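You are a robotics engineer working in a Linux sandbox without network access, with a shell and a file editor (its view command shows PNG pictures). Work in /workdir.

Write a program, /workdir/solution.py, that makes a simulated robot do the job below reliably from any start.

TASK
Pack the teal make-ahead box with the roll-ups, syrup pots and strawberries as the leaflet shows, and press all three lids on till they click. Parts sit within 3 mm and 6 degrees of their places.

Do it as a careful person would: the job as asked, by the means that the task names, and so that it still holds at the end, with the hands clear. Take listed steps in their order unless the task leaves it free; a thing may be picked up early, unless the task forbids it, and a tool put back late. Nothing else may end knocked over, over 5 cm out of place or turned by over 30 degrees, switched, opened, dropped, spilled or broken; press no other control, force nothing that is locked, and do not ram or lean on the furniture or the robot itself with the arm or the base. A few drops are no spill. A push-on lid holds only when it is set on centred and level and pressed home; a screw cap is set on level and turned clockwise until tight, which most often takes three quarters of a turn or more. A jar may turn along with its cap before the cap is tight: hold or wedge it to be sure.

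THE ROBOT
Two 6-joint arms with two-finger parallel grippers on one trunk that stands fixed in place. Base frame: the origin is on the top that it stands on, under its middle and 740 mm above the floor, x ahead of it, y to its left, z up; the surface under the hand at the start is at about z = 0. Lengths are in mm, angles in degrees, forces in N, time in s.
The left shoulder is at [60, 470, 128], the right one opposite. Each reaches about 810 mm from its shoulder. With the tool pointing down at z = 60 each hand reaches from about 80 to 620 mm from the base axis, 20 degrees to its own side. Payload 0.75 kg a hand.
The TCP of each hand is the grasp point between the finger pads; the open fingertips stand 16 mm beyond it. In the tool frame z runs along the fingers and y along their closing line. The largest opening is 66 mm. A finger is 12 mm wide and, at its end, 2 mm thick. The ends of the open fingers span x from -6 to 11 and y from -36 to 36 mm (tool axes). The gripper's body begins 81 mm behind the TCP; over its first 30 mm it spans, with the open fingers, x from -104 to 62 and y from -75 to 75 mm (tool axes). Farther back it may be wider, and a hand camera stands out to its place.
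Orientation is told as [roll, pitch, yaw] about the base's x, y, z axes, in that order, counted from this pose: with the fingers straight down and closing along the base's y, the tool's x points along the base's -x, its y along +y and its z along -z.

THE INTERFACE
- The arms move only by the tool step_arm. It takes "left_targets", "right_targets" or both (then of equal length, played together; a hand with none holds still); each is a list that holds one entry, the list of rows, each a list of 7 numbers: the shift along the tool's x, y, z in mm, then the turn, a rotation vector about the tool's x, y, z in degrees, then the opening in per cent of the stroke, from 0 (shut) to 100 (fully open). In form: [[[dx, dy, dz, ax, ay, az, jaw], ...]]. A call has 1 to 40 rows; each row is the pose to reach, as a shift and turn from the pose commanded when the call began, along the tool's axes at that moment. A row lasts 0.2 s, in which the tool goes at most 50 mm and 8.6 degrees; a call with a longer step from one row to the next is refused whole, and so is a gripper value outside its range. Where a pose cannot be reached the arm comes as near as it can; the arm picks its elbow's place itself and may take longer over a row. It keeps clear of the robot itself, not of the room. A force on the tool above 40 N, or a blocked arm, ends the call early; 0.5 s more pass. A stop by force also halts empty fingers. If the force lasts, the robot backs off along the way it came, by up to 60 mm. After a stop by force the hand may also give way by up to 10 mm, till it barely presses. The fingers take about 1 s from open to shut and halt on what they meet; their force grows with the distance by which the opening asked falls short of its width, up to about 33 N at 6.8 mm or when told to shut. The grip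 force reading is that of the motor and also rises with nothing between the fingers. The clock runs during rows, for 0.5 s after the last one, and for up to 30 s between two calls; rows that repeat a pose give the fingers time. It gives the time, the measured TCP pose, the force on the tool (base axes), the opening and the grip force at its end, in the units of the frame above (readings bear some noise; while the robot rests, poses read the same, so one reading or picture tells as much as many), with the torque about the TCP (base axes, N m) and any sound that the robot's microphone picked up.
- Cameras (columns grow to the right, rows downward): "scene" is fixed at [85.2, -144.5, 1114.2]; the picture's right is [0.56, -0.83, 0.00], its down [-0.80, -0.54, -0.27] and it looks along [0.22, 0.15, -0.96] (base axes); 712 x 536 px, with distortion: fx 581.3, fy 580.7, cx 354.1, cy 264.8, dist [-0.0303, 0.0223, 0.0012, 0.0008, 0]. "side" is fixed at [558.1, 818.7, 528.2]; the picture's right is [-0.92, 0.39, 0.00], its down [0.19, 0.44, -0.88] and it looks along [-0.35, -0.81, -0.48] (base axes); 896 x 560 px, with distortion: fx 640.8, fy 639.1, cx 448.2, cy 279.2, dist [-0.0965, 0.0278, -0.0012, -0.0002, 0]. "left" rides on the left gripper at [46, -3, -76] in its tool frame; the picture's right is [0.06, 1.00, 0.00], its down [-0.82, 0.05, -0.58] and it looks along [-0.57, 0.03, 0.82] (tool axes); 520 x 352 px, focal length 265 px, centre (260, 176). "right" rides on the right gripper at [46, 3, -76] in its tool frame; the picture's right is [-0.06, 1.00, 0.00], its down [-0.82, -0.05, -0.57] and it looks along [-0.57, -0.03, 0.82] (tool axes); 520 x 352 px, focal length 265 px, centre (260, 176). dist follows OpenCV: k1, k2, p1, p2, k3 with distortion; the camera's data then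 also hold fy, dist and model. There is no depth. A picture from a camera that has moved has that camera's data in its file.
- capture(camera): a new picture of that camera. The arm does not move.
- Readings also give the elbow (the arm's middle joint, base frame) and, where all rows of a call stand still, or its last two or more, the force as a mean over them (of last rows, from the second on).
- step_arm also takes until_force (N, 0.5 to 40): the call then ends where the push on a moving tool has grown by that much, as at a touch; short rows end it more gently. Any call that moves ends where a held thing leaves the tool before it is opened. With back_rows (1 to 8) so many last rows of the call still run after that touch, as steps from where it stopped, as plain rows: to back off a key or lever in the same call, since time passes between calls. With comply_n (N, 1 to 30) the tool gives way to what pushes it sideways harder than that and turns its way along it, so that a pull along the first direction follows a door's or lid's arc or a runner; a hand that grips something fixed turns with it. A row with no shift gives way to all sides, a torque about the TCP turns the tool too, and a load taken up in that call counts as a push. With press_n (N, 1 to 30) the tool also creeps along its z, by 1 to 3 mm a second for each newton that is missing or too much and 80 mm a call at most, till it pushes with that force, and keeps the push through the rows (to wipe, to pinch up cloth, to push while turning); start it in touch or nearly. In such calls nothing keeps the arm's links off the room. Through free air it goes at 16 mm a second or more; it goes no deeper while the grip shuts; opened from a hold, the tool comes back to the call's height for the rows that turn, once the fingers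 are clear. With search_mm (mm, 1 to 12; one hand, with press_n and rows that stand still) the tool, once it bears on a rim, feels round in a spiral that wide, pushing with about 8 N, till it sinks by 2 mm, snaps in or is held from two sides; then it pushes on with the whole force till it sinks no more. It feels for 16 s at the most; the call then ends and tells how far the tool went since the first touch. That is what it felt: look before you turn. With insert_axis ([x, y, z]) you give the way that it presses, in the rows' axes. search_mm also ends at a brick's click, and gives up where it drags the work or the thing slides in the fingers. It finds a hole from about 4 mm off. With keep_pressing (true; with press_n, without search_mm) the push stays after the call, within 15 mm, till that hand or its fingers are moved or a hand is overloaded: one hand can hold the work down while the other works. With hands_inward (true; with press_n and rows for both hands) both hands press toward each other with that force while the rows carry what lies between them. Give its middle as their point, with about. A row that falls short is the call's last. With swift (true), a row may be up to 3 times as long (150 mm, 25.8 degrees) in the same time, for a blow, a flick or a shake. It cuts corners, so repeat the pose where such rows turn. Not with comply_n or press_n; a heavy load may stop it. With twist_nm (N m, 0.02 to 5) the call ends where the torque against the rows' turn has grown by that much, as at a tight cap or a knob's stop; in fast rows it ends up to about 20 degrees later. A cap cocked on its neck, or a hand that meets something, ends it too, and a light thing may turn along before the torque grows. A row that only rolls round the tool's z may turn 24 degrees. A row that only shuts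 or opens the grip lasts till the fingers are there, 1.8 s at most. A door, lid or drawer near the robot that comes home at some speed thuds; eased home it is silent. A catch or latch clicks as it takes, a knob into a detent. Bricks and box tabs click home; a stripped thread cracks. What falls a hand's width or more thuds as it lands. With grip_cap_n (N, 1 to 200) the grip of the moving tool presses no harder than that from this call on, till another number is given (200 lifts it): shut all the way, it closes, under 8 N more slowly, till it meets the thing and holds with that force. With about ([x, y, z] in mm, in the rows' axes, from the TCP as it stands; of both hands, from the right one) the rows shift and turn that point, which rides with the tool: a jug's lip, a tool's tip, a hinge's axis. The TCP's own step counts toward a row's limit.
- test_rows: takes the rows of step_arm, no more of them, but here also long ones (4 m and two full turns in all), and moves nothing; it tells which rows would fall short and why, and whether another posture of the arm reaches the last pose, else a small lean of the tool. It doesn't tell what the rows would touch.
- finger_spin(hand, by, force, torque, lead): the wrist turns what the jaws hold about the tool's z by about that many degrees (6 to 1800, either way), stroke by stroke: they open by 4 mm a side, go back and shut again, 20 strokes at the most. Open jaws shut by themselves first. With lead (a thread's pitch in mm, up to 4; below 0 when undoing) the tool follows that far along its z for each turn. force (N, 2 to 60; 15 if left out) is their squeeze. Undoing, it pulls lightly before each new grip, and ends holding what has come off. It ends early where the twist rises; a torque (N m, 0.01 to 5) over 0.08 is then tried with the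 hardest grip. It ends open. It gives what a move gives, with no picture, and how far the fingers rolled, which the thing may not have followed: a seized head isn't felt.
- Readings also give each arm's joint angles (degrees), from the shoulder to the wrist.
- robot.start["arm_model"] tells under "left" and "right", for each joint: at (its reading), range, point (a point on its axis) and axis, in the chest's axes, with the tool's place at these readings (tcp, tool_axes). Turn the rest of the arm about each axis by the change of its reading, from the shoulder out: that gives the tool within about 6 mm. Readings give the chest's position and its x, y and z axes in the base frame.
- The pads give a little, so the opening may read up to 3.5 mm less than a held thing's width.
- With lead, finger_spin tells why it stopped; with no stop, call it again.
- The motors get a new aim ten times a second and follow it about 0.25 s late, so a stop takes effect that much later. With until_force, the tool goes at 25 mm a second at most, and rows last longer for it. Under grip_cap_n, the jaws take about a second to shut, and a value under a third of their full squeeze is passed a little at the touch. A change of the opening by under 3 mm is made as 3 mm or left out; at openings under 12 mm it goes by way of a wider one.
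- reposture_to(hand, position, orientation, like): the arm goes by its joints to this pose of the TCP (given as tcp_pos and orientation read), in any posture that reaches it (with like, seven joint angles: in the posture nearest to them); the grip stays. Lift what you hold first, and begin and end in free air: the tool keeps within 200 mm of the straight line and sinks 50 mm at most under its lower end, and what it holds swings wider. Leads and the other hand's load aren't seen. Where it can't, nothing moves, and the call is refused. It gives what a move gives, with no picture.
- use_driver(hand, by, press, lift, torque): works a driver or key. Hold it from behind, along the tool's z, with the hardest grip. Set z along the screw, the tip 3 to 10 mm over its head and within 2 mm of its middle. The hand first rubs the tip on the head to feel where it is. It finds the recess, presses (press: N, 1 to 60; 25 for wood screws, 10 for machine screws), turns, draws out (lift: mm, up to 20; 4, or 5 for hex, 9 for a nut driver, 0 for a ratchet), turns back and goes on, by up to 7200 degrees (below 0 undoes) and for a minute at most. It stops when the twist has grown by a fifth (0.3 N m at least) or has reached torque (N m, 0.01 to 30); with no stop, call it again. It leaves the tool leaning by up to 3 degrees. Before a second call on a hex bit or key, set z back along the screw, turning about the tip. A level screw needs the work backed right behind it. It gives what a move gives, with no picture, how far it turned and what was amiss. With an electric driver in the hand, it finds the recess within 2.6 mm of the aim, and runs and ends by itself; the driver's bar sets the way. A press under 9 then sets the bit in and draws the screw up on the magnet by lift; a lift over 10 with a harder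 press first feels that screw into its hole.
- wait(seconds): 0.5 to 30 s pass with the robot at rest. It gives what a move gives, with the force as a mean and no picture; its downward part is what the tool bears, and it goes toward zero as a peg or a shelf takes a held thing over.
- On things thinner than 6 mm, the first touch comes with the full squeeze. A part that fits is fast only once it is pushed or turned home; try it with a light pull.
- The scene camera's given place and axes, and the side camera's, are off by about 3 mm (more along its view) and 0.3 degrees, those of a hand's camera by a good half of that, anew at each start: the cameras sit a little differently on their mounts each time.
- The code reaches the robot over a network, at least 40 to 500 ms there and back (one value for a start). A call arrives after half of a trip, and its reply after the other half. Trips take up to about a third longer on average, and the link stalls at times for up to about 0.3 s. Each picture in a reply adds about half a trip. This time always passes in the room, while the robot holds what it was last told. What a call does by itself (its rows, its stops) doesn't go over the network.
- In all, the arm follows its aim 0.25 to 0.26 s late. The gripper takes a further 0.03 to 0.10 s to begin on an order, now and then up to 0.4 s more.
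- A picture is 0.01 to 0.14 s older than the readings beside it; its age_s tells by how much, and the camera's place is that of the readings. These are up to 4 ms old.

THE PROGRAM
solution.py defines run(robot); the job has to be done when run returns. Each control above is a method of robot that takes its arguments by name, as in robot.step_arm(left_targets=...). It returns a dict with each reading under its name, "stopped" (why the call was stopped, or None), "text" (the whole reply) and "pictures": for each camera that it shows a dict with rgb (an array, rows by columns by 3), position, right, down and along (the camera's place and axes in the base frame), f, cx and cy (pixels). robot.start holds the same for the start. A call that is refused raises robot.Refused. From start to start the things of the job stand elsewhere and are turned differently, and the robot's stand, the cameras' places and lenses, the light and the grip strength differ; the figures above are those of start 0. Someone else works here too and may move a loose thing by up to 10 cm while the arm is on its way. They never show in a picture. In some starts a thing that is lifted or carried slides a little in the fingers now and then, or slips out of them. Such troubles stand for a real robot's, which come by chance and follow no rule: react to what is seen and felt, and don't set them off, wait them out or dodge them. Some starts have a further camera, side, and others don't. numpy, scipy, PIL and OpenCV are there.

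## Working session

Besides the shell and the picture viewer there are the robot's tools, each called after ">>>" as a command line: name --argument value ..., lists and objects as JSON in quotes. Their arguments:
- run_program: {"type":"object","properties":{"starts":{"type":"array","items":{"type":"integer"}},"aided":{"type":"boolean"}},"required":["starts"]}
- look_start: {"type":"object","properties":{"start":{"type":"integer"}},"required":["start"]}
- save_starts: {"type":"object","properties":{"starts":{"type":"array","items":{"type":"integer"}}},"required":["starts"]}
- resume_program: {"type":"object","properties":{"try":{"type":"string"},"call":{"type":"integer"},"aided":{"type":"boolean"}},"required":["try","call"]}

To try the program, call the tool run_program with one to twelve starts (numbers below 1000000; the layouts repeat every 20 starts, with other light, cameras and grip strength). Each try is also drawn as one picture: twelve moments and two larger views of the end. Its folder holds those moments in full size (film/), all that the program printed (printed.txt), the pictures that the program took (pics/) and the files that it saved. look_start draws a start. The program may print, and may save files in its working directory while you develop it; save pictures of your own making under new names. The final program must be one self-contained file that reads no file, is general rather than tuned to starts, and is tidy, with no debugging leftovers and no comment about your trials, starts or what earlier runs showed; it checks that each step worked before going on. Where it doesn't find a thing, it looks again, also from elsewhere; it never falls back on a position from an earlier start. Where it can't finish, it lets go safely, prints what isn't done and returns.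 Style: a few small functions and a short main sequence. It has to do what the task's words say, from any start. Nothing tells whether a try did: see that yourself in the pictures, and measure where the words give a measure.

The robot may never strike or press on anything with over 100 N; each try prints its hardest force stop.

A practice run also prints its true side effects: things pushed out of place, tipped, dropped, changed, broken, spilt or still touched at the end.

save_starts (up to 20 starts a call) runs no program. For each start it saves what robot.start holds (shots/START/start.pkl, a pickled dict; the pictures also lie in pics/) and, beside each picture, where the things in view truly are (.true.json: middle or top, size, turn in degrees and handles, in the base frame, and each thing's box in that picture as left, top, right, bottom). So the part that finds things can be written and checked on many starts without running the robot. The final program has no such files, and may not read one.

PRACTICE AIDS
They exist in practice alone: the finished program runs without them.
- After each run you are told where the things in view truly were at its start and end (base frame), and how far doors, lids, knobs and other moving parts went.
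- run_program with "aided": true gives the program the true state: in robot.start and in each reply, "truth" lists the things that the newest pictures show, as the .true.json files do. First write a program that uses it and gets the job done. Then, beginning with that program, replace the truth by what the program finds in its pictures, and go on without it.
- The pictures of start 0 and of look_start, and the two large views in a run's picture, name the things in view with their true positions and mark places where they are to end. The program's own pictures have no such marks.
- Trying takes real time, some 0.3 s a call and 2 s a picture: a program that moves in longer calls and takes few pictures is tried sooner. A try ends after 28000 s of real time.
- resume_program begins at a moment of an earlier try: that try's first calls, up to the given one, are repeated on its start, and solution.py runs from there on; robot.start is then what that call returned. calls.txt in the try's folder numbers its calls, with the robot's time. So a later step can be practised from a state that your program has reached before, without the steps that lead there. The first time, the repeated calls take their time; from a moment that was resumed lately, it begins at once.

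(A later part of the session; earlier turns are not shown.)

```bash
cd /workdir && cat dev/src/e_arm.py dev/src/f_room.py
```

```text
# ---------------------------------------------------------------- the arms

SHOULDERS = {"left": (60, 470, 128), "right": (60, -470, 128)}
JOINTS = [((0, 0, 0), 2), ((0, 0, 0), 1), ((59.55, 0, 300), 1),
          ((0, 0, 200), 2), ((0, 0, 100), 1), ((0, 0, 104.8), 2)]
MASSES = [(0.8, (0, 0, 0)), (0.8, (20, 0, 210)), (0.32, (0, 0, 105)),
          (0.41, (0, 0, 50)), (0.12, (0, 0, 45)), (0.8, (10, 0, 0))]
SAG = np.array([0, 0.14, 0.13, 0.4, 0.4, 0])    # degrees for each N m
WRIST = 199.8             # from the wrist's middle to the TCP
REACH = 604               # from the shoulder to the wrist's middle
STROKE = 66
ARM_DOUBT = variances(1.5, 1.5, 1.5, 3, 2, 2.5, 0.05, 0.08, 0.2, 2, 1.5, 1.8)


class Setback(Exception):
    """A step went wrong and may be tried again."""


class Stuck(Exception):
    """The job cannot go on."""


def joint_frames(side, angles):
    """The frames of the six joints, and last that of the tool."""
    frames = [pose(SHOULDERS[side])]
    for angle, (offset, axis) in zip(angles, JOINTS):
        frames.append(frames[-1] @ pose(offset, np.eye(3)[axis] * angle))
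    return frames[1:] + [frames[-1] @ pose((0, 0, 95))]


def wrist_of(side, tool):
    return tool[:3, 3] - WRIST * tool[:3, 2] - SHOULDERS[side]


def joint_angles(side, tool):
    wrist = wrist_of(side, tool)
    upper, fore, crank = np.hypot(59.55, 300), 300, np.arctan2(59.55, 300)
    bend = np.arccos(np.clip((wrist @ wrist - upper ** 2 - fore ** 2) / (2 * upper * fore), -1, 1))
    waist = np.arctan2(wrist[1], wrist[0])
    shoulder = (np.arctan2(norm(wrist[:2]), wrist[2]) - crank
                - np.arctan2(fore * np.sin(bend), upper + fore * np.cos(bend)))
    forearm = Rotation.from_euler("ZY", [waist, shoulder + bend + crank]).as_matrix()
    hand = Rotation.from_matrix(forearm.T @ tool[:3, :3]).as_euler("ZYZ")
    return np.degrees([waist, shoulder, bend + crank, *hand])


def gravity_torques(frames):
    centres = np.array([carried(frame, centre) for frame, (_, centre) in zip(frames, MASSES)])
    weights = np.outer([mass for mass, _ in MASSES], (0, 0, -9.81e-3))
    return np.array([frames[j][:3, axis] @ np.cross(centres[j:] - frames[j][:3, 3], weights[j:]).sum(0)
                     for j, (_, axis) in enumerate(JOINTS)])


class Arm(Link):
    """An arm whose link is its tool's true pose.

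    Its errors are six joint offsets, three joints' sag under gravity and its base's shift.
    It commands each joint ahead of its goal by what friction will hold back.
    """

    def __init__(self, robot, side, belief):
        self.robot, self.side = robot, side
        self.errors = np.r_[np.zeros(6), -0.06, -0.08, -0.2, np.zeros(3)]
        super().__init__(belief, None, ARM_DOUBT)
        self.read(robot.start)
        self.mount = inv(self.read_pose) @ View(robot.start["pictures"][side]).told_pose
        self.aim, self.jaw, self.clicked = self.read_pose, STROKE, False
        self.way = np.zeros(6)                      # how each joint turned last, from -1 to 1
        self.friction = np.array([0.1, 0.25, 0.42, 0.16, 0.22, 0.18])
        self.lag_doubt = np.array([variances(1, s) for s in (0.04, 0.25, 0.15, 0.05, 0.06, 0.05)])

    def read(self, reply):
        turn = Rotation.from_euler("xyz", reply[self.side + "_orientation"], degrees=True)
        self.opening = reply[self.side + "_opening"]
        self.take_reading(pose(reply[self.side + "_tcp_pos"], turn.as_rotvec(degrees=True)) @ DOWN)

    def take_reading(self, tool):
        self.read_pose, self.angles = tool, joint_angles(self.side, tool)
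        self.torques = gravity_torques(joint_frames(self.side, self.angles))
        self.correct(0)

    def bias(self, torques):
        return self.errors[:6] + np.r_[0, self.errors[6:9], 0, 0] * torques

    def correct(self, step):
        self.errors = self.errors + step
        self.frames = joint_frames(self.side, self.angles + self.bias(self.torques))
        self.pose = pose(self.errors[9:]) @ self.frames[-1]

    def own_slopes(self):
        back = inv(self.frames[-1])
        turns = np.array([adjoint(back @ frame)[:, 3 + axis]
                          for frame, (_, axis) in zip(self.frames, JOINTS)]).T
        return np.c_[turns, (turns * self.torques)[:, 1:4], adjoint(back)[:, :3]]

    def readings_for(self, tool):
        """The joint readings at which the tool truly has this pose, and the torques there."""
        angles = joint_angles(self.side, pose(-self.errors[9:]) @ tool)
        torques = gravity_torques(joint_frames(self.side, angles))
        return angles - self.bias(torques), torques

    def strain(self, tool):
        """Grows as a pose comes nearer to the arm's limits, the trunk or a side wall; 1 is too near."""
        angles = self.readings_for(tool)[0]
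        frames, shoulder = joint_frames(self.side, angles), SHOULDERS[self.side]
        knuckles = carried(frames[-1], block((-28, 28), (-58, 58), [-50]))
        limits = [(norm(wrist_of(self.side, tool)) - 400) / 200,
                  (170 - norm((knuckles - shoulder)[:, :2], axis=1).min()) / 66,
                  (105 - norm(carried(tool, HAND_SKIN)[:, :2], axis=1).min()) / 50,
                  (abs(carried(frames[1], (0, 0, 300))[1]) - abs(shoulder[1])) / 110,
                  (abs(angles[0]) - 60) / 60, (angles[4] - 60) / 62, abs(angles[3]) / 150, abs(angles[5]) / 168]
        return norm(np.maximum(limits, 0), 12)

    def within_reach(self, tool):
        wrist = wrist_of(self.side, tool)
        return pose(wrist * min(0, REACH / norm(wrist) - 1)) @ tool

    def lead(self, torques):
        return self.way * (self.friction + [0, 0.07 * abs(torques[1]), 0, 0, 0, 0]) - SAG * torques

    def learn_lag(self, travel):
        """After a free move: corrects the friction and what the robot is taken to aim at."""
        aimed = joint_angles(self.side, self.aim)
        for j, miss in enumerate(aimed - self.angles - self.lead(self.torques)):
            doubt, slopes = self.lag_doubt[j], np.array([1, self.way[j]])
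            doubt[0, 0] += 0.12 ** 2 + (0.12 * min(travel / 200, 1)) ** 2 + 25 * (abs(miss) > 1.2)
            gain = doubt @ slopes / (slopes @ doubt @ slopes + 0.2 ** 2)
            doubt -= np.outer(gain, slopes @ doubt)
            aimed[j] -= gain[0] * miss
            self.friction[j] += gain[1] * miss
        self.aim = joint_frames(self.side, aimed)[-1]

    def route(self, goals, pace):
        """Tool poses through the goals, with the wrist swinging round the shoulder and rolling the way it can."""
        here, poses = self.pose, []
        for goal in goals:
            spin = wrap(heading(goal) - heading(here))
            a, b = joint_angles(self.side, here), joint_angles(self.side, goal)
            spin += 360 * np.round(((b[0] - b[5]) - (a[0] - a[5]) - spin) / 360)
            lean = twist(inv(level(yaw=spin) @ here) @ goal)[3:]
            shift = goal[:3, 3] - here[:3, 3]
            first, last = (complex(*wrist_of(self.side, T)[:2]) for T in (here, goal))
            n = int(max(norm(shift) / pace, (abs(spin) + norm(lean)) / 6)) + 1
            for part in np.arange(1, n + 1) / n:
                between = level(yaw=spin * part) @ here @ pose(turn=lean * part)
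                between[2, 3] = here[2, 3] + shift[2] * part
                wrist = first ** (1 - part) * last ** part
                between[:2, 3] += (wrist.real, wrist.imag) - wrist_of(self.side, between)[:2]
                poses.append(between)
            here = goal
        return poses

    def send(self, aims, **options):
        """Commands these poses one after the other, in as many calls as it takes."""
        steps, aims = [], [self.within_reach(aim) for aim in aims]
        for last, aim in zip([self.aim] + aims, aims):
            step = twist(inv(last) @ aim)
            n = int(max(norm(step[:3]) / 48, norm(step[3:]) / 8.3)) + 1
            steps += [nudged(last, step * k / n) for k in range(1, n + 1)]
        for k in range(0, len(steps), 40):
            rows = [[*twist(inv(self.aim) @ aim).tolist(), 100 * self.jaw / STROKE] for aim in steps[k:k + 40]]
            try:
                reply = self.robot.step_arm(**{self.side + "_targets": [rows]}, **options)
            except self.robot.Refused as reason:
                raise Setback(reason) from reason
            self.read(reply)
            self.clicked |= any(word in str(reply.get("heard")) for word in ("snap", "click"))
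            self.aim = self.read_pose if reply["stopped"] else steps[k:k + 40][-1]
            if reply["stopped"]:
                self.lag_doubt[:, 0, 0] += 1
                raise Setback(reply["stopped"])

    def move(self, *goals, pace=30, touch=False, **options):
        """Takes the tool through these true poses; with touch, it may be held up on the way."""
        start, last, aims = self.pose, self.angles, []
        for tool in self.route(goals, pace):
            angles, torques = self.readings_for(tool)
            self.way, last = np.clip(self.way + (angles - last) / 0.1, -1, 1), angles
            aims.append(joint_frames(self.side, angles + self.lead(torques))[-1])
        self.send(aims + aims[-1:], **options)
        travel = norm(twist(inv(start) @ self.pose) * (1, 1, 1, 2, 2, 2))
        self.loosen(variances(*[0.02] * 6, 0, 0, 0, 0.1, 0.1, 0.1) * travel / 100)
        if not touch:
            self.learn_lag(travel)

    def miss(self, goal):
        return self.pose[:3, 3] - goal[:3, 3]

    def steer(self, goal):
        """After a move in touch: makes up for a sideways miss in the moves to come."""
        self.aim = pose(0.7 * np.clip(self.miss(goal), -4, 4) * (1, 1, 0)) @ self.aim

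    def settle(self, goal):
        """Creeps through free air to within a millimetre of a pose."""
        for _ in range(3):
            if norm(self.miss(goal) * (1, 1, 0.5)) > 1:
                self.move(goal, pace=3)

    def travel(self, goal, height=100, **options):
        """Goes to a pose, crossing the table no lower than this height."""
        z = max(height, min(self.pose[2, 3], goal[2, 3]))
        self.move(*[raised(T, z - T[2, 3]) for T in (self.pose, goal) if T[2, 3] < z - 3], goal, **options)
        if norm(self.miss(goal)) > 6:
            self.move(goal, **options)
        if norm(self.miss(goal)) > 10:
            raise Setback(f"the {self.side} hand falls short")

    def draw_back(self, distance):
        """Backs out of a contact along the tool's axis, and finds out what the robot then aims at."""
        self.send([self.aim @ pose((0, 0, -distance * part / 6)) for part in (1, 2, 3, 4, 5, 6, 6)])
        self.way[1:3] = -1
        self.learn_lag(300)

    def set_jaw(self, jaw, **options):
        self.jaw = float(np.clip(jaw, 0, STROKE))
        self.send([self.aim] * 2, **options)

    def viewpoint(self, target, yaw, slant, distance):
        """The tool pose whose camera looks at a point along the heading yaw, slant off the plumb line."""
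        camera = level(*target, yaw) @ pose(turn=(0, -slant, 0)) @ pose((0, 0, distance))
        return camera @ pose(turn=(0, 23, 0)) @ DOWN @ pose(-self.mount[:3, 3])

    def overview(self, target, swerve=0, slant=30, distance=320):
        """An easy viewpoint on a point, about this far round from the line from the shoulder, and off side walls."""
        x, y, _ = np.subtract(target, SHOULDERS[self.side])
        yaws = np.degrees(np.arctan2(y, x)) + swerve + np.array([0, -30, 30, -70, 70, -110, 110])
        return min((self.viewpoint(target, yaw, slant, distance) for yaw in yaws),
                   key=lambda tool: (abs(carried(tool, HAND_SKIN)[:, 1]).max() > 575, max(self.strain(tool), 0.8)))

    def park(self):
        out = np.sign(SHOULDERS[self.side][1])
        self.travel(level(250, 490 * out, 250, -50 * out) @ DOWN)


# ---------------------------------------------------------------- looking

Shot = namedtuple("Shot", "camera view hands")
Sighting = namedtuple("Sighting", "score sure place doubt")


class Thing(Link):
    def __init__(self, belief, kind):
        super().__init__(belief, level(300, 0, -100), np.zeros((6, 6)), vague=kind.vague)
        self.kind, self.known = kind, False
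        self.slacks = []          # covariances of what may befall it unseen, the likeliest first
        self.rough = False        # only the scene camera has told its place
        self.origin = None        # where it was taken from
        self.hunches = []         # poses at which to try it when it is lost
        self.tried = []           # the tool poses in which a hand has come for it in vain

    def rest(self, place, doubt, parent=None):
        """Takes it to stand free at about this place in the room."""
        self.restart(inv(parent.place()) @ place if parent else place, doubt, parent)
        self.slacks = [self.kind.doubt(5, 0, 0)]
        if self.kind is not BOX and not parent:
            self.slacks.append(self.kind.doubt(5, 4, 5))

    def lose(self):
        self.rest(self.place(), np.zeros((6, 6)))
        self.known = False

    def span_z(self):
        """The heights of its lowest and its highest point."""
        heights = carried(self.place(), np.vstack(self.kind.body.corners))[:, 2]
        return heights.min(), heights.max()

    def covers(self, place):
        """Whether a place lies within its bounds, seen from above."""
        return (abs((inv(self.place()) @ place)[:2, 3]) < self.kind.body.bounds[-1, :2]).all()

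    def overlaps(self, place, other):
        """Whether at this place it would take up the same room as a thing that cannot bear it."""
        bearers = [TRAY] + [BOX, RACK] * (self.origin is not None) + [POT] * (self.kind is CAP)
        if self in other.ancestors() or other.kind in bearers and other.kind is not self.kind:
            return False
        T = inv(other.place()) @ place
        return other.kind.encloses(self.kind, T) or self.kind.encloses(other.kind, inv(T))

    def hold(self, arm, grip):
        """Takes it to be centred between the fingers, which have closed at about this grip."""
        kind, pinch = self.kind, adjoint(grip @ pose(PAD) @ level(z=-self.kind.past))
        off = twist(inv(arm.place()) @ self.place() @ grip) * (1, 0, 1, 0, 1, 0)
        along, up, slide = (0.3, 1.5, 0) if kind.soft else (0.7, 0.7, 4.5)
        doubt = variances(along, 0.2, up, 0.4, 1, 0.3 if kind.squeeze > 10 else 1)
        self.restart(nudged(np.eye(4), off) @ inv(grip), pinch @ doubt @ pinch.T, arm)
        self.tried = []
        self.slacks = [pinch @ variances(slide, 0.3, 5.5, *np.multiply(kind.swing, k)) @ pinch.T for k in (1, 3)]

    def held(self):
        return isinstance(self.parent, Arm)

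    def bears(self):
        return any(link.parent is self for link in self.belief.links)

    def shape(self):
        """Its shape, flattened if it is soft and between the fingers."""
        if not (self.kind.soft and self.held()):
            return self.kind.shape
        flat, turn = np.clip(self.parent.opening / self.kind.width, 0.7, 1), self.pose[:3, :3]
        return Shape([solid @ turn.T * (1, flat, flat ** -0.5) @ turn for solid in self.kind.solids])


class Room:
    """The robot, its cameras and the things round it."""

    def __init__(self, robot):
        self.robot, self.belief = robot, Belief()
        self.arms = {side: Arm(robot, side, self.belief) for side in SHOULDERS}
        self.cameras = {side: Link(self.belief, arm.mount, variances(2, 2, 2.5, 0.25, 0.25, 0.25), arm)
                        for side, arm in self.arms.items()}
        self.cameras["scene"] = Link(self.belief, View(robot.start["pictures"]["scene"]).told_pose,
                                     variances(0, 0, 10, 0, 0, 0))
        self.things = [Thing(self.belief, kind) for kind in KINDS for _ in range(kind.count)]
        self.box = next(thing for thing in self.things if thing.kind is BOX)
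        self.shots = {}           # the newest of each camera

    def other(self, arm):
        return next(other for other in self.arms.values() if other is not arm)

    def load(self, arm):
        return next((thing for thing in self.things if thing.parent is arm), None)

    def free_arms(self):
        return [arm for arm in self.arms.values() if not self.load(arm)]

    def clicked(self):
        return any(arm.clicked for arm in self.arms.values())

    def known(self, but=None):
        return [thing for thing in self.things if thing.known and thing is not but]

    def capture(self, name):
        view = View(self.robot.capture(camera=name)["pictures"][name])
        if name in self.arms:
            self.arms[name].take_reading(view.told_pose @ inv(self.arms[name].mount))
        hands = [(arm, Shape(both_fingers(FINGER, arm.opening) + HAND, 100)) for arm in self.arms.values()]
        self.shots[name] = Shot(self.cameras[name], view, hands)
        return self.shots[name]

    def calibrate_mount(self, side):
        """The open fingers show how a hand's camera sits on its mount."""
        arm = self.arms[side]
        arm.set_jaw(STROKE)
        reading, shot = arm.read_pose, self.capture(side)
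        arm.mount = inv(reading) @ shot.view.told_pose
        arm.take_reading(reading)
        fingers = Link(self.belief, np.eye(4), np.zeros((6, 6)), arm)
        T, _, doubt = self.belief.between(shot.camera, fingers)
        fit = match(shot.view, Shape(both_fingers(FINGER_OUTLINE, arm.opening)), [black], T, doubt)
        if fit and fit.share > 0.6:
            self.belief.update(shot.camera, fingers, fit)

    def calibrate_arm(self, arm):
        """Measures the box with a hand's camera; tells whether that agrees with what was believed of the arm."""
        shot, doubt = self.capture(arm.side), self.belief.doubt.copy()
        narrow = self.fit(shot, self.box)
        arm.loosen(ARM_DOUBT)
        self.box.loosen(BOX.doubt(4, 0, 0))
        wide = self.fit(shot, self.box)
        agrees = not (narrow and wide) or wide.score < narrow.score + 0.13 and narrow.surprise < 20
        if agrees:
            self.belief.doubt = doubt
        seen = self.measure(shot, self.box)
        if seen is False:
            self.box.lose()
        return agrees and seen

    def fit(self, shot, thing, slack=0):
        back = inv(shot.camera.place())
        covers = [(other.kind.body, back @ other.place(), 0.7) for other in self.known(but=thing)]
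        covers += [(shape, back @ arm.place(), 1.0) for arm, shape in shot.hands]
        T, _, doubt = self.belief.between(shot.camera, thing)
        return match(shot.view, thing.shape(), thing.kind.tints, T, doubt + slack, covers)

    def measure(self, shot, thing, slacks=()):
        """True if a thing is seen, False if it is plainly missing, else None.

        It is taken to have moved within the first slack if that fits clearly better,
        and within a later one only if nothing else fits.
        """
        best, taken = self.fit(shot, thing), 0
        if best is None:
            return None
        seen = max(best.share, best.score) > 0.5 and best.surprise < 20
        for slack in slacks:
            fit = self.fit(shot, thing, slack)
            gain = fit and min(50, best.length / 3.3) * (fit.score - best.score) - (fit.surprise - best.surprise) / 2
            if fit and fit.share > 0.62 and fit.score > 0.5 and gain > 6:
                best, taken, seen = fit, slack, True
            if seen:
                break
        if not seen:
            return False if best.share < 0.35 and best.score < 0.5 else None
        thing.loosen(taken + thing.rough * thing.kind.doubt(30, 0, 0))
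        thing.rough = False
        self.belief.update(shot.camera, thing, best)
        return True

    def align(self, shot, tray):
        """Corrects the place of a tray, whose rim is too unclear to correct the camera by."""
        fit = self.fit(shot, tray)
        if fit and fit.share > 0.8 and fit.length > 300 and fit.surprise < 7:
            tray.rest(upright(shot.camera.place() @ fit.pose, 0), TRAY.doubt(5, 0.4, 0.2))

    def look(self, name, *focus):
        """Measures what a camera sees and seeks the lost things in focus; tells what was seen."""
        shot, seen = self.capture(name), {}
        in_turn = sorted(self.known(), key=lambda t: (t is not self.box, t in focus[-1:], t not in focus))
        for thing in in_turn if name in self.arms else ():
            if thing.kind is TRAY:
                self.align(shot, thing)
            else:
                seen[thing] = self.measure(shot, thing, thing.slacks if thing in focus else ())
        for thing in focus:
            if not thing.known:
                seen[thing] = self.seek(shot, thing)
        return seen

    def clearance(self, shape, T, but):
        """How near a shape at T comes to the things in the room."""
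        gaps = [15]
        for thing in self.known(but):
            body, there = thing.kind.body, inv(thing.place()) @ T
            if but not in thing.ancestors():
                gaps += [body.gap(carried(there, shape.points)), shape.gap(carried(inv(there), body.points))]
        return min(gaps)

    def standing(self, kind, x, y, yaw):
        """The pose of a thing that stands here on the table, a tray or the box."""
        floor = TRAY_FLOOR * any(other.kind is TRAY and other.covers(level(x, y)) for other in self.known())
        if self.box.known and self.box.covers(level(x, y)):
            floor = 49 if kind is LID else 4
        return level(x, y, floor * (1.7 if kind is ROLL else 1) - kind.bottom, yaw)

    def vacant(self, thing, place):
        return not any(thing.overlaps(place, other) for other in self.known())

    def guesses(self, thing, eye, place):
        """The poses, with their covariances, in which a thing would look from the point eye as it does at this place.

        What has been carried may have fallen on top of what the box holds.
        """
        kind = thing.kind
        options = [(place, kind.doubt(5, 2.5 if kind is ROLL else 0.4, 0.2))]
        taken = any(other.kind is kind and other.covers(place) for other in self.known())
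        if thing.origin is not None and self.box.known and self.box.bears() and not taken:
            ray = eye - carried(place, kind.shape.bounds.mean(0))
            heaps = [pose(ray * height / ray[2]) @ place for height in (16, 32, 48)]
            options += [(heap, kind.doubt(5, 5, 8)) for heap in heaps if self.box.covers(heap)]
        return [(guess @ level(yaw=twin), doubt) for (guess, doubt), twin in product(options, kind.twins)
                if self.vacant(thing, guess @ level(yaw=twin))]

    def sight(self, shot, thing, guess, doubt):
        """How well a lost thing fits near a guess."""
        thing.rest(guess, doubt)
        fit = self.fit(shot, thing)
        if fit is None:
            return Sighting(0, False, guess, doubt)
        place = shot.camera.place() @ fit.pose
        place = place if doubt[3, 3] > 1 else upright(place, guess[2, 3])
        vacant = self.vacant(thing, place)
        return Sighting(fit.score * vacant, vacant and max(fit.share, fit.score) > 0.55, place, doubt)

    def sightings(self, shot, thing):
        """The best fit of a lost thing at each hunch and at each likely place, the best of them first."""
        kind, camera, last = thing.kind, shot.camera.place(), thing.place()
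        places = thing.hunches + [self.standing(kind, *place) for place in likely_places(shot.view, camera, kind)]
        groups = filter(None, (self.guesses(thing, camera[:3, 3], place) for place in places))
        found = []
        for rank, group in enumerate(islice(groups, len(thing.hunches) + max(5, 18 // len(kind.twins)))):
            if thing is self.box and thing.origin is not None:
                group = [guess for guess in group if abs(wrap(heading(guess[0]) - heading(last))) <= 90]
            best = max((self.sight(shot, thing, *guess) for guess in group), key=lambda sighting: sighting.score)
            found.append(best._replace(score=best.score - 0.05 * min(rank, 3)))
        thing.rest(last, np.zeros((6, 6)))
        return sorted(found, key=lambda sighting: -sighting.score)

    def seek(self, shot, thing):
        """Takes a lost thing to be where it fits best, if it fits well enough."""
        best = next((sighting for sighting in self.sightings(shot, thing) if sighting.sure), None)
        if best is None:
            return False
        thing.rest(best.place, best.doubt, self.box if self.box.known and self.box.covers(best.place) else None)
        thing.known, thing.rough, thing.hunches = True, thing is not self.box, []
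        if shot.camera.parent:
            self.measure(shot, thing)
        return True
```

```bash
cd /workdir && cat dev/src/g_job.py
```

```text
# ---------------------------------------------------------------- finding

STATIONS = [(x, y, 10) for x, n in ((120, 2), (260, 3), (400, 3)) for y in 150 * np.arange(-n, n + 1)]
VIEWS = [(40, 42, 290), (0, 55, 350), (-36, 55, 350), (-40, 42, 290)]     # swerve, slant and distance


def visit(room, arm, target, *view):
    """Points a hand's camera at a target as well as it can, the other hand being out of the way."""
    other, tool = room.other(arm), arm.overview(target, *view)
    if apart(other.pose, tool) < 280:
        other.park()
    arm.jaw = STROKE
    if arm.strain(tool) < 1.3:
        with suppress(Setback):
            arm.travel(tool)


def spot(room, thing, target, swerve=0):
    """Looks for a thing round a point, with the free hand that gets there best."""
    arm = min(room.free_arms(), key=lambda arm: arm.strain(arm.overview(target)))
    visit(room, arm, target, swerve)
    return room.look(arm.side, thing)[thing]


def whereabouts(room, thing):
    """Points at which to seek a lost thing: its last place, those that the scene camera hints at, the whole table."""
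    last = (*thing.place()[:2, 3], 10)
    if thing.place()[2, 3] > -50:
        yield last
    for arm in room.arms.values():
        arm.park()
    hints = [sighting.place for sighting in room.sightings(room.capture("scene"), thing)[:3]]
    thing.hunches = thing.hunches[:1] + hints
    yield from (hint[:3, 3] for hint in hints)
    yield from sorted(STATIONS, key=lambda station: norm(np.subtract(station, last)))


def find(room, thing):
    """Seeks a thing if it is lost; a find counts once a second look, centred on it, bears it out."""
    for arm in room.arms.values():
        load = room.load(arm)
        if load and not thing.known and not room.look(room.other(arm).side, thing)[thing] and load.kind is LID:
            put_back(room, arm)
    targets = whereabouts(room, thing)
    while not thing.known:
        target = next(targets, None)
        if target is None:
            raise Stuck(f"the {thing.kind.name} is nowhere to be seen")
        if spot(room, thing, target):
            thing.hunches = [thing.place()]
            thing.lose()
            spot(room, thing, thing.place()[:3, 3], 40)


def calibrate(room, arm):
    """Looks at the box from several sides, till each of them agrees with the others."""
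    agreed = 0
    for view in VIEWS * 3:
        find(room, room.box)
        visit(room, arm, carried(room.box.place(), (0, 0, 30)), *view)
        agreed = agreed + 1 if room.calibrate_arm(arm) else 1
        if agreed == len(VIEWS):
            return


def survey(room):
    """Finds the things from above, calibrates the arms, and has each find borne out from near by."""
    for arm in room.arms.values():
        arm.park()
        room.calibrate_mount(arm.side)
    room.look("scene", *room.things)
    for arm in room.arms.values():
        calibrate(room, arm)
        visit(room, arm, room.box.place()[:3, 3] + np.multiply(SHOULDERS[arm.side], (0, 0.65, 0)))
        room.look(arm.side)
        arm.park()
    for thing in room.things:
        if thing.kind is not TRAY:
            if thing.rough and not spot(room, thing, thing.place()[:3, 3]):
                thing.lose()
            find(room, thing)


# ---------------------------------------------------------------- planning

CLEAR = 80                # at this height the fingertips pass over everything
CARRY = 100               # how high the underside of a carried thing is


@dataclass(eq=False)
class Seat:
    """Where a part belongs, on the part in the seat base or else on the table."""

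    kind: Kind
    base: object
    pose: np.ndarray
    meet: float           # from this far above it, the part may touch something
    drop: float = -1      # this far above it, the part is let go
    shy: float = 0        # how much higher than elsewhere the fingers take it here
    hop: float = 2.5      # how far above it the part is let go after such a shift
    play: float = 3       # how far it may lie off sideways
    stress: tuple = (1, 1)  # how much a miss along x and along y counts
    snaps: bool = False
    thing: Thing = None
    lead: tuple = (0, 0)  # how far it is aimed off, against the misses so far
    tries: int = 0
    done: bool = False

    def leeway(self):
        """Half of the way from a loose base to its own place."""
        loose = self.base and self.base.drop > 0
        return (self.base.place() - self.base.thing.place())[:2, 3] / 2 if loose else np.zeros(2)

    def place(self):
        """Its pose in the room; where its base lies off its own place, it meets that halfway."""
        if not self.base:
            return self.pose
        return level(*self.leeway()) @ upright(self.base.thing.place(), 0) @ self.pose

    def bases(self):
        return [*self.base.bases(), self.base.thing] if self.base else []

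    def jostle(self):
        """Allows for what it stands on having been nudged."""
        for base in self.bases():
            base.loosen(base.kind.doubt(0.8, 0, 0))

    def tool(self, turn, height=0):
        """The pose of the tool that holds the part here."""
        return self.place() @ level(*self.lead, height, turn) @ inv(self.thing.pose)

    def offset(self):
        """How far the part is off: sideways, upward at its highest end, and in angle."""
        kind, T = self.kind, inv(self.place()) @ self.thing.place()
        cosine = max(min(level(yaw=turn)[:3, k] @ T[:3, k] for k in kind.axes) for turn in kind.turns)
        ends = kind.shape.bounds[-1, :2] * (1, 2 in kind.axes)
        angle = np.degrees(np.arccos(min(cosine, 1)))
        aside = abs(T[:2, 3]) + abs(self.leeway() @ self.place()[:2, :2])
        return np.array([norm(aside * self.stress), T[2, 3] + abs(T[2, :2]) @ ends, angle])

    def aim_off(self):
        """Makes up for a small miss the next time."""
        miss = (inv(self.place()) @ self.thing.place())[:2, 3] * np.minimum(self.stress, 1) ** 2
        if norm(miss) < 4:
            self.lead = np.clip(self.lead - 0.6 * miss, -2, 2)

    def filled(self, margin=0):
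        return (self.offset() < np.add((self.play, 3.5, 4.5), np.multiply((0.2, 0, 0.3), self.tries)) + margin).all()

    def nearly_filled(self):
        return self.drop > 0 and (self.offset() < (15, 4, 35)).all()

    def upset(self):
        """Whether the empty box has been moved well away, or a part that lies loose in its seat has been nudged."""
        if not self.base:
            return self.done and not self.thing.bears() and not self.filled(15)
        return self.done and self.drop > 0 and not (self.thing.known and self.filled(0.5))


def free_spot(room):
    """The place for the box, clear of other things, where both hands reach it best."""
    slab = Shape([BOX.shape.bounds], 8)
    spots = [level(x, y, 0, -90) for x, y in product(range(175, 330, 5), range(-65, 130, 5))]
    spots.sort(key=lambda spot: apart(spot, level(195, 5)))
    return next((spot for spot in spots if room.clearance(slab, spot, room.box) > 12), upright(room.box.place(), 0))


def elbow_room(room, thing, tool, jaw):
    """How near the hand comes to the neighbours of a thing."""
    return room.clearance(hand_shape(round(jaw)), tool, thing)


def jaw_for(room, thing, tool):
    """The widest opening round a thing that its neighbours allow."""
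    jaws = np.minimum(thing.kind.width + np.array([16, 12, 9, 6, 4]), STROKE)
    gaps = np.array([elbow_room(room, thing, tool, jaw) for jaw in jaws])
    return jaws[np.argmax(gaps >= min(2, gaps.max() - 0.3))]


def awkwardness(room, arm, thing, tool):
    strain = max(arm.strain(tool), arm.strain(raised(tool, CARRY)))
    if strain > 1.3:
        return 10 * strain
    gaps = np.array([elbow_room(room, thing, tool, thing.kind.width + more) for more in (-2, 7)])
    return strain ** 4 + (np.maximum(5 - gaps, 0) ** 2).sum() / 60


def swerve_cost(arm, A, B):
    """A small cost for how far the wrist rolls between two tool poses."""
    return abs(joint_angles(arm.side, A)[5] - joint_angles(arm.side, B)[5]) / 1500


def options(room, thing, goal, leans):
    """The cost of each arm and grip for taking a part from where it is to a goal."""
    for arm, grip in product(room.free_arms(), thing.kind.grips(leans)):
        grips = [level(yaw=turn) @ grip for turn in thing.kind.turns]
        ends = [(awkwardness(room, arm, thing, goal @ grip), goal @ grip) for grip in grips]
        ends = sorted(ends, key=lambda end: end[0])[:4]
        for grip in grips:
            tool = upright(thing.place()) @ grip
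            cost = awkwardness(room, arm, thing, tool) + min(c + swerve_cost(arm, tool, end) for c, end in ends)
            cost += apart(tool, arm.pose) / 2000 + swerve_cost(arm, arm.pose, tool) / 2
            cost += 0.3 * sum(norm(twist(inv(tool) @ failed) * (3, 3, 3, 1, 1, 1)) < 20 for failed in thing.tried)
            off_centre = thing.kind.soft and abs(carried(grip, PAD)[0]) > 5
            yield cost + 0.2 * norm(grip[:2, 2]) + 0.15 * off_centre, arm, grip


def plan(room, seat):
    """The best arm and grip, and whether they take the part to its seat or only out of a corner of the box."""
    thing = seat.thing
    plans = [(*option, True) for option in options(room, thing, seat.place(), seat.kind.leans)]
    if thing.parent and thing.origin is not None and seat.offset()[0] > 4:
        plans += [(cost + 2, *way, False) for cost, *way in options(room, thing, thing.origin, seat.kind.slants)]
    return min(plans, key=lambda option: option[0])[1:]


# ---------------------------------------------------------------- handling

def backed(tool, height):
    """The tool drawn back along its axis till its tips are at least this high."""
    return tool @ pose((0, 0, max(0, height - carried(tool, PAD)[2]) / tool[2, 2]))


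def above(thing, grip, height):
    """The pose of the open hand that looks at a thing on its way to a grip."""
    return backed(upright(thing.place()) @ grip, height) @ pose((thing.kind.peek, 0, 0))


def watch(room, arm, seat, busy=None):
    """Posts a hand where it sees a seat from the side; parks it if it holds something or would be in the way."""
    post = arm.viewpoint((*seat.place()[:2, 3], 50), -110 * np.sign(SHOULDERS[arm.side][1]), 55, 350)
    if room.load(arm) or busy is not None and apart(post, busy) < 150:
        arm.park()
    elif norm(arm.miss(post)) > 25:
        arm.jaw = STROKE
        arm.travel(post)


def inspect(room, arm, seat, verdict=None):
    """Measures a part at its seat with the hand over it and with the other one.

    Tells whether the part is seen, plainly missing (False) or neither, counting in an earlier verdict.
    """
    part, bases = seat.thing, seat.bases()
    near = room.look(arm.side, *bases, part)
    far = room.look(room.other(arm).side, *bases, *[part] * (part.held() or not near.get(part)))
    verdict = either(verdict, near.get(part), far.get(part))
    if part.held():
        feel(arm, part)
        verdict = either(verdict, room.measure(room.shots[arm.side], part))
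        if verdict is False or part.pose[2, 2] > -0.82:
            give_up_hold(room, arm)
    hidden = part.kind is LID and room.box.covers(part.place())
    insist(room.box, hidden or either(near.get(room.box), far.get(room.box)) is not False)
    return verdict


def either(*verdicts):
    return max((verdict for verdict in verdicts if verdict is not None), default=None)


def insist(thing, there):
    if not there:
        thing.lose()
        raise Setback(f"the {thing.kind.name} is not where it was")


def feel(arm, thing):
    if not thing.kind.fills(arm.opening):
        raise Setback(f"the {thing.kind.name} is not between the fingers")


def approach(room, arm, seat, grip):
    """Brings the open hand over a part and measures it, from high and from low."""
    thing = seat.thing
    thing.tried.append(upright(thing.place()) @ grip)
    hover = backed(thing.tried[-1], thing.span_z()[1] + 85)
    watch(room, room.other(arm), seat, hover)
    arm.jaw = STROKE
    arm.travel(min(hover @ pose((35, 0, 0)), hover, key=lambda tool: max(arm.strain(tool), 0.9)))
    verdict = room.look(arm.side, *thing.ancestors(), thing)[thing]
    insist(thing, verdict or thing.parent)
    arm.move(above(thing, grip, max(CLEAR, thing.span_z()[1] + 18)))
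    if thing.parent:
        insist(thing, inspect(room, arm, seat, verdict) is not False)
    else:
        insist(thing, room.look(arm.side, thing)[thing])


def grasp(room, arm, thing, grip):
    """Closes the hand on the thing below it."""
    kind, tool = thing.kind, upright(thing.place()) @ grip
    arm.set_jaw(jaw_for(room, thing, tool))
    arm.move(above(thing, grip, thing.span_z()[1] + 5), pace=8, until_force=15)
    insist(thing, room.look(arm.side, thing)[thing] is not False)
    tool = upright(thing.place()) @ grip
    arm.move(tool, pace=5, touch=True, until_force=15)
    if norm(arm.miss(tool)) > 4.5:
        raise Setback(f"the fingers do not get round the {kind.name}")
    arm.set_jaw(0, grip_cap_n=kind.squeeze)
    feel(arm, thing)
    if thing.origin is None or not thing.parent:
        thing.origin = upright(thing.place())
    thing.hold(arm, grip)


def pick_up(room, arm, thing, grip):
    grasp(room, arm, thing, grip)
    arm.move(raised(arm.pose, 25), pace=6, touch=True)
    feel(arm, thing)
    room.look(arm.side, thing)


def wiggle(arm, goal, radius):
    """Circles the tips round a goal, by the wrist alone."""
    angles = np.arange(1, 13) * np.pi / 5
    sizes = np.degrees(radius / 240) * np.r_[0.5, np.ones(9), 0.5, 0]
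    turns = sizes[:, None] * np.c_[np.sin(angles), np.cos(angles), 2 * np.sin(1.5 * angles)]
    arm.move(*[goal @ pose((0, 0, -WRIST)) @ pose(turn=turn) @ pose((0, 0, WRIST)) for turn in turns], touch=True)


def carry(room, arm, seat):
    """Brings the part in a hand just over its seat; gives the turn in which it will go in."""
    thing = seat.thing
    turn = min(seat.kind.turns, key=lambda turn: awkwardness(room, arm, thing, seat.tool(turn))
               + swerve_cost(arm, arm.pose, seat.tool(turn)))
    top = CARRY - seat.pose[2, 3] - seat.kind.bottom
    arm.move(raised(arm.pose, max(0, CARRY - thing.span_z()[0])), pace=10, touch=True)
    aside = [220 * np.sign(SHOULDERS[arm.side][1])] * (seat.kind is LID)    # the lid will hide the box
    for y in [*aside, 0]:
        arm.move(level(y=y) @ seat.tool(turn, top), pace=15)
        watch(room, room.other(arm), seat)
        inspect(room, arm, seat)
    thing.hunches = [seat.place() @ level(yaw=turn)]
    for height in (seat.meet + 14, seat.meet + 4):
        arm.move(seat.tool(turn, min(height, top)), pace=6)
    inspect(room, arm, seat)
    return turn


def lower(room, arm, seat, turn, height):
    """Takes the part in a hand down to a height over its seat, wiggling it if it catches."""
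    for radius in (0, 1, 1.8, 2.6, 3.4):
        goal = seat.tool(turn, height)
        if apart(goal, arm.within_reach(goal)) > 5:
            give_up_hold(room, arm)
        if radius:
            wiggle(arm, goal, radius)
        else:
            arm.move(goal, pace=3, touch=True)
        arm.steer(goal)
        if height > seat.meet:
            return
        if radius or height > seat.meet - 6.5 or height == seat.drop > 0:
            seat.jostle()
            inspect(room, arm, seat)
        if not seat.base or seat.offset()[1] < max(height, 1.5) + 1.5 + 1.5 * seat.tries:
            return
    raise Setback(f"the {seat.kind.name} does not go in")


def insert(room, arm, seat):
    """Takes the part in a hand to its seat and lowers it in, in steps too short to push hard."""
    seat.tries = min(seat.tries + 1, 4)
    turn = carry(room, arm, seat)
    for height in [seat.meet + 2, *np.arange(seat.meet - 5.5, seat.drop + 1, -7), seat.drop]:
        lower(room, arm, seat, turn, height)
        if seat.drop < 0 and height < seat.meet and seat.offset()[0] > seat.play + 0.5 + 0.5 * seat.tries:
            raise Setback(f"the {seat.kind.name} goes in beside its slot")
    if seat.drop > 0:
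        arm.settle(seat.tool(turn, seat.drop))
    leave(room, arm, seat)


def let_go(room, arm, thing, z, base=None):
    """Opens the fingers round a thing, which settles at about the height z, and draws them back."""
    arm.set_jaw(jaw_for(room, thing, arm.pose))
    doubt = BOX.doubt(3, 0.3, 0.15) if thing is room.box else thing.kind.doubt(1.2, 0.8, 0.8)
    thing.rest(upright(thing.place(), z), doubt, base)
    arm.move(backed(arm.pose, max(CLEAR, thing.span_z()[1] + 18)), pace=8, touch=True)


def leave(room, arm, seat):
    let_go(room, arm, seat.thing, seat.pose[2, 3], seat.base and seat.base.thing)
    seat.jostle()


def shift(room, arm, seat, grip):
    """Moves a part that lies loose in its seat to its place."""
    if seat.tries > 1:
        seat.aim_off()
    seat.tries = min(seat.tries + 1, 4)
    grasp(room, arm, seat.thing, raised(grip, seat.shy))
    turn = min(seat.kind.turns, key=lambda turn: abs(wrap(heading(seat.tool(turn)) - heading(arm.pose))))
    arm.move(raised(arm.pose, 3.5), seat.tool(turn, 3.5), pace=2, touch=True)
    seat.jostle()
    inspect(room, arm, seat)
    arm.settle(seat.tool(turn, seat.hop))
    leave(room, arm, seat)


def put_back(room, arm):
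    """Sets what a hand holds down where it lay outside the box."""
    thing = room.load(arm)
    height = arm.pose[2, 3] + CARRY - thing.span_z()[0]
    arm.travel(thing.origin @ inv(thing.pose), height, pace=10, touch=True)
    let_go(room, arm, thing, thing.origin[2, 3])


def give_up_hold(room, arm):
    """Puts back a part that has tipped in the fingers, so that it can be taken afresh."""
    name = room.load(arm).kind.name
    put_back(room, arm)
    raise Setback(f"the {name} has tipped in the fingers")


def press(room, arm, seat):
    """Presses on the middle of a lid with the shut fingers, harder and harder till it clicks."""
    lid = seat.thing
    tools = [level(*carried(lid.place(), (0, 0, lid.kind.top)), yaw) @ DOWN @ pose(-np.array(PAD)) for yaw in ROUND]
    tool = min(tools, key=lambda tool: max(arm.strain(tool), 0.7) + swerve_cost(arm, arm.pose, tool)
               - elbow_room(room, lid, tool, 8) / 50)
    arm.jaw = 8
    arm.move(backed(tool, lid.span_z()[1] + 40))
    arm.move(raised(tool, 4), pace=6)
    arm.move(raised(tool, -3), pace=3, touch=True)
    for force in (20, 26, 30):
        if not arm.clicked:
            arm.send([arm.aim] * 25, press_n=force)
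    arm.draw_back(80)
    seat.jostle()
    return arm.clicked


def recover(room):
    """After a setback: notes what has left the fingers, and draws low hands back."""
    for arm in [*room.arms.values()] * 2:
        thing = room.load(arm)
        with suppress(Setback):
            if thing and thing.kind.fills(arm.opening):
                arm.set_jaw(0)
            if thing and not thing.kind.fills(arm.opening):
                thing.lose()
            if carried(arm.pose, PAD)[2] < CLEAR + 15:
                if arm.jaw == 0 and not room.load(arm):
                    arm.set_jaw(arm.opening + 9)
                arm.draw_back(70)


def attempt(room, seat):
    """Takes the next step toward filling a seat."""
    thing = seat.thing
    find(room, thing)
    if thing.held():
        return insert(room, thing.parent, seat)
    arm, grip, direct = plan(room, seat)
    approach(room, arm, seat, grip)
    if seat.filled():
        seat.done = not seat.snaps or room.clicked() or press(room, arm, seat)
        if seat.done:
            return
        arm, grip, direct = plan(room, seat)
        approach(room, arm, seat, grip)
    if direct and seat.nearly_filled():
        return shift(room, arm, seat, grip)
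    pick_up(room, arm, thing, grip)
    return insert(room, arm, seat) if direct else put_back(room, arm)


def fill(room, seat, taken):
    """Gets a part that isn't taken into a seat, trying again after setbacks."""
    spare = [thing for thing in room.things if thing.kind is seat.kind and thing not in taken]
    seat.thing = seat.thing or min(spare, key=lambda thing: (not thing.known, apart(thing.place(), seat.place())))
    seat.done = False
    for arm in room.arms.values():
        arm.clicked = False
    for _ in range(10):
        try:
            find(room, room.box)
            if seat.base and seat.base.upset():
                fill(room, seat.base, taken)
            attempt(room, seat)
        except Setback as trouble:
            print("Setback:", trouble)
            recover(room)
        if seat.done:
            seat.thing.tried, seat.lead = [], (0, 0)
            return
    raise Stuck(f"the {seat.kind.name} could not be put in place")


# ---------------------------------------------------------------- the job

def leaflet():
    """The seats in the leaflet's order."""
    box = Seat(BOX, None, level(), 10, play=15)
    rack = Seat(RACK, box, level(-54.4, 0.3, 4.3), 51.7, drop=2.5, shy=2.5, play=1, stress=(0.7, 1.1))
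    pots = [Seat(POT, box, level(83, y, 4.4), 6.6) for y in (47, -47)]
    return [box, Seat(LONG, box, level(8, 0, 4, 90), 38.5, play=2),
            Seat(SHORT, box, level(61.1, 0, 4), 38.5, play=2), rack,
            *[Seat(ROLL, rack, level(0, y, 20.5), 9, drop=3, shy=3, play=1.8, stress=(1, 0.3))
              for y in (64.15, -64.15, 26.1, -26.1)],
            *pots, *[Seat(CAP, pot, level(z=30.8), 6.2, snaps=True) for pot in pots],
            *[Seat(BERRY, box, level(36.1, y, 4, 90), 9, drop=3.6, shy=6, hop=0.3, play=2) for y in (47, -47)],
            Seat(LID, box, level(z=49), 7, play=6, snaps=True)]


def review(room, seats):
    """Measures the parts that lie loose in the box once more, with each hand from above."""
    loose, verdicts = [seat.thing for seat in seats if seat.drop > 0], []
    for arm in room.arms.values():
        visit(room, arm, carried(room.box.place(), (0, 0, 30)), 0, 20, 240)
        verdicts.append(room.look(arm.side, room.box, *loose))
    for thing in loose:
        if either(*[seen[thing] for seen in verdicts]) is False:
            thing.lose()


def finish(room):
    """Sets down whatever is still held, and parks the hands."""
    for arm in room.arms.values():
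        try:
            if room.load(arm):
                put_back(room, arm)
            arm.park()
        except Setback as trouble:
            print("Setback:", trouble)


def run(robot):
    room, seats = Room(robot), leaflet()
    try:
        survey(room)
        seats[0].pose = free_spot(room)
        for seat in seats:
            if seat.kind is LID:
                review(room, seats)
            for due in [*filter(Seat.upset, seats), seat]:
                fill(room, due, [other.thing for other in seats])
    except (Setback, Stuck) as trouble:
        print("Stopped:", trouble)
    finish(room)
    undone = [seat.kind.name for seat in seats if not seat.done]
    print("Not done: " + ", ".join(undone) if undone else "The box is packed and its three lids have clicked.")
```

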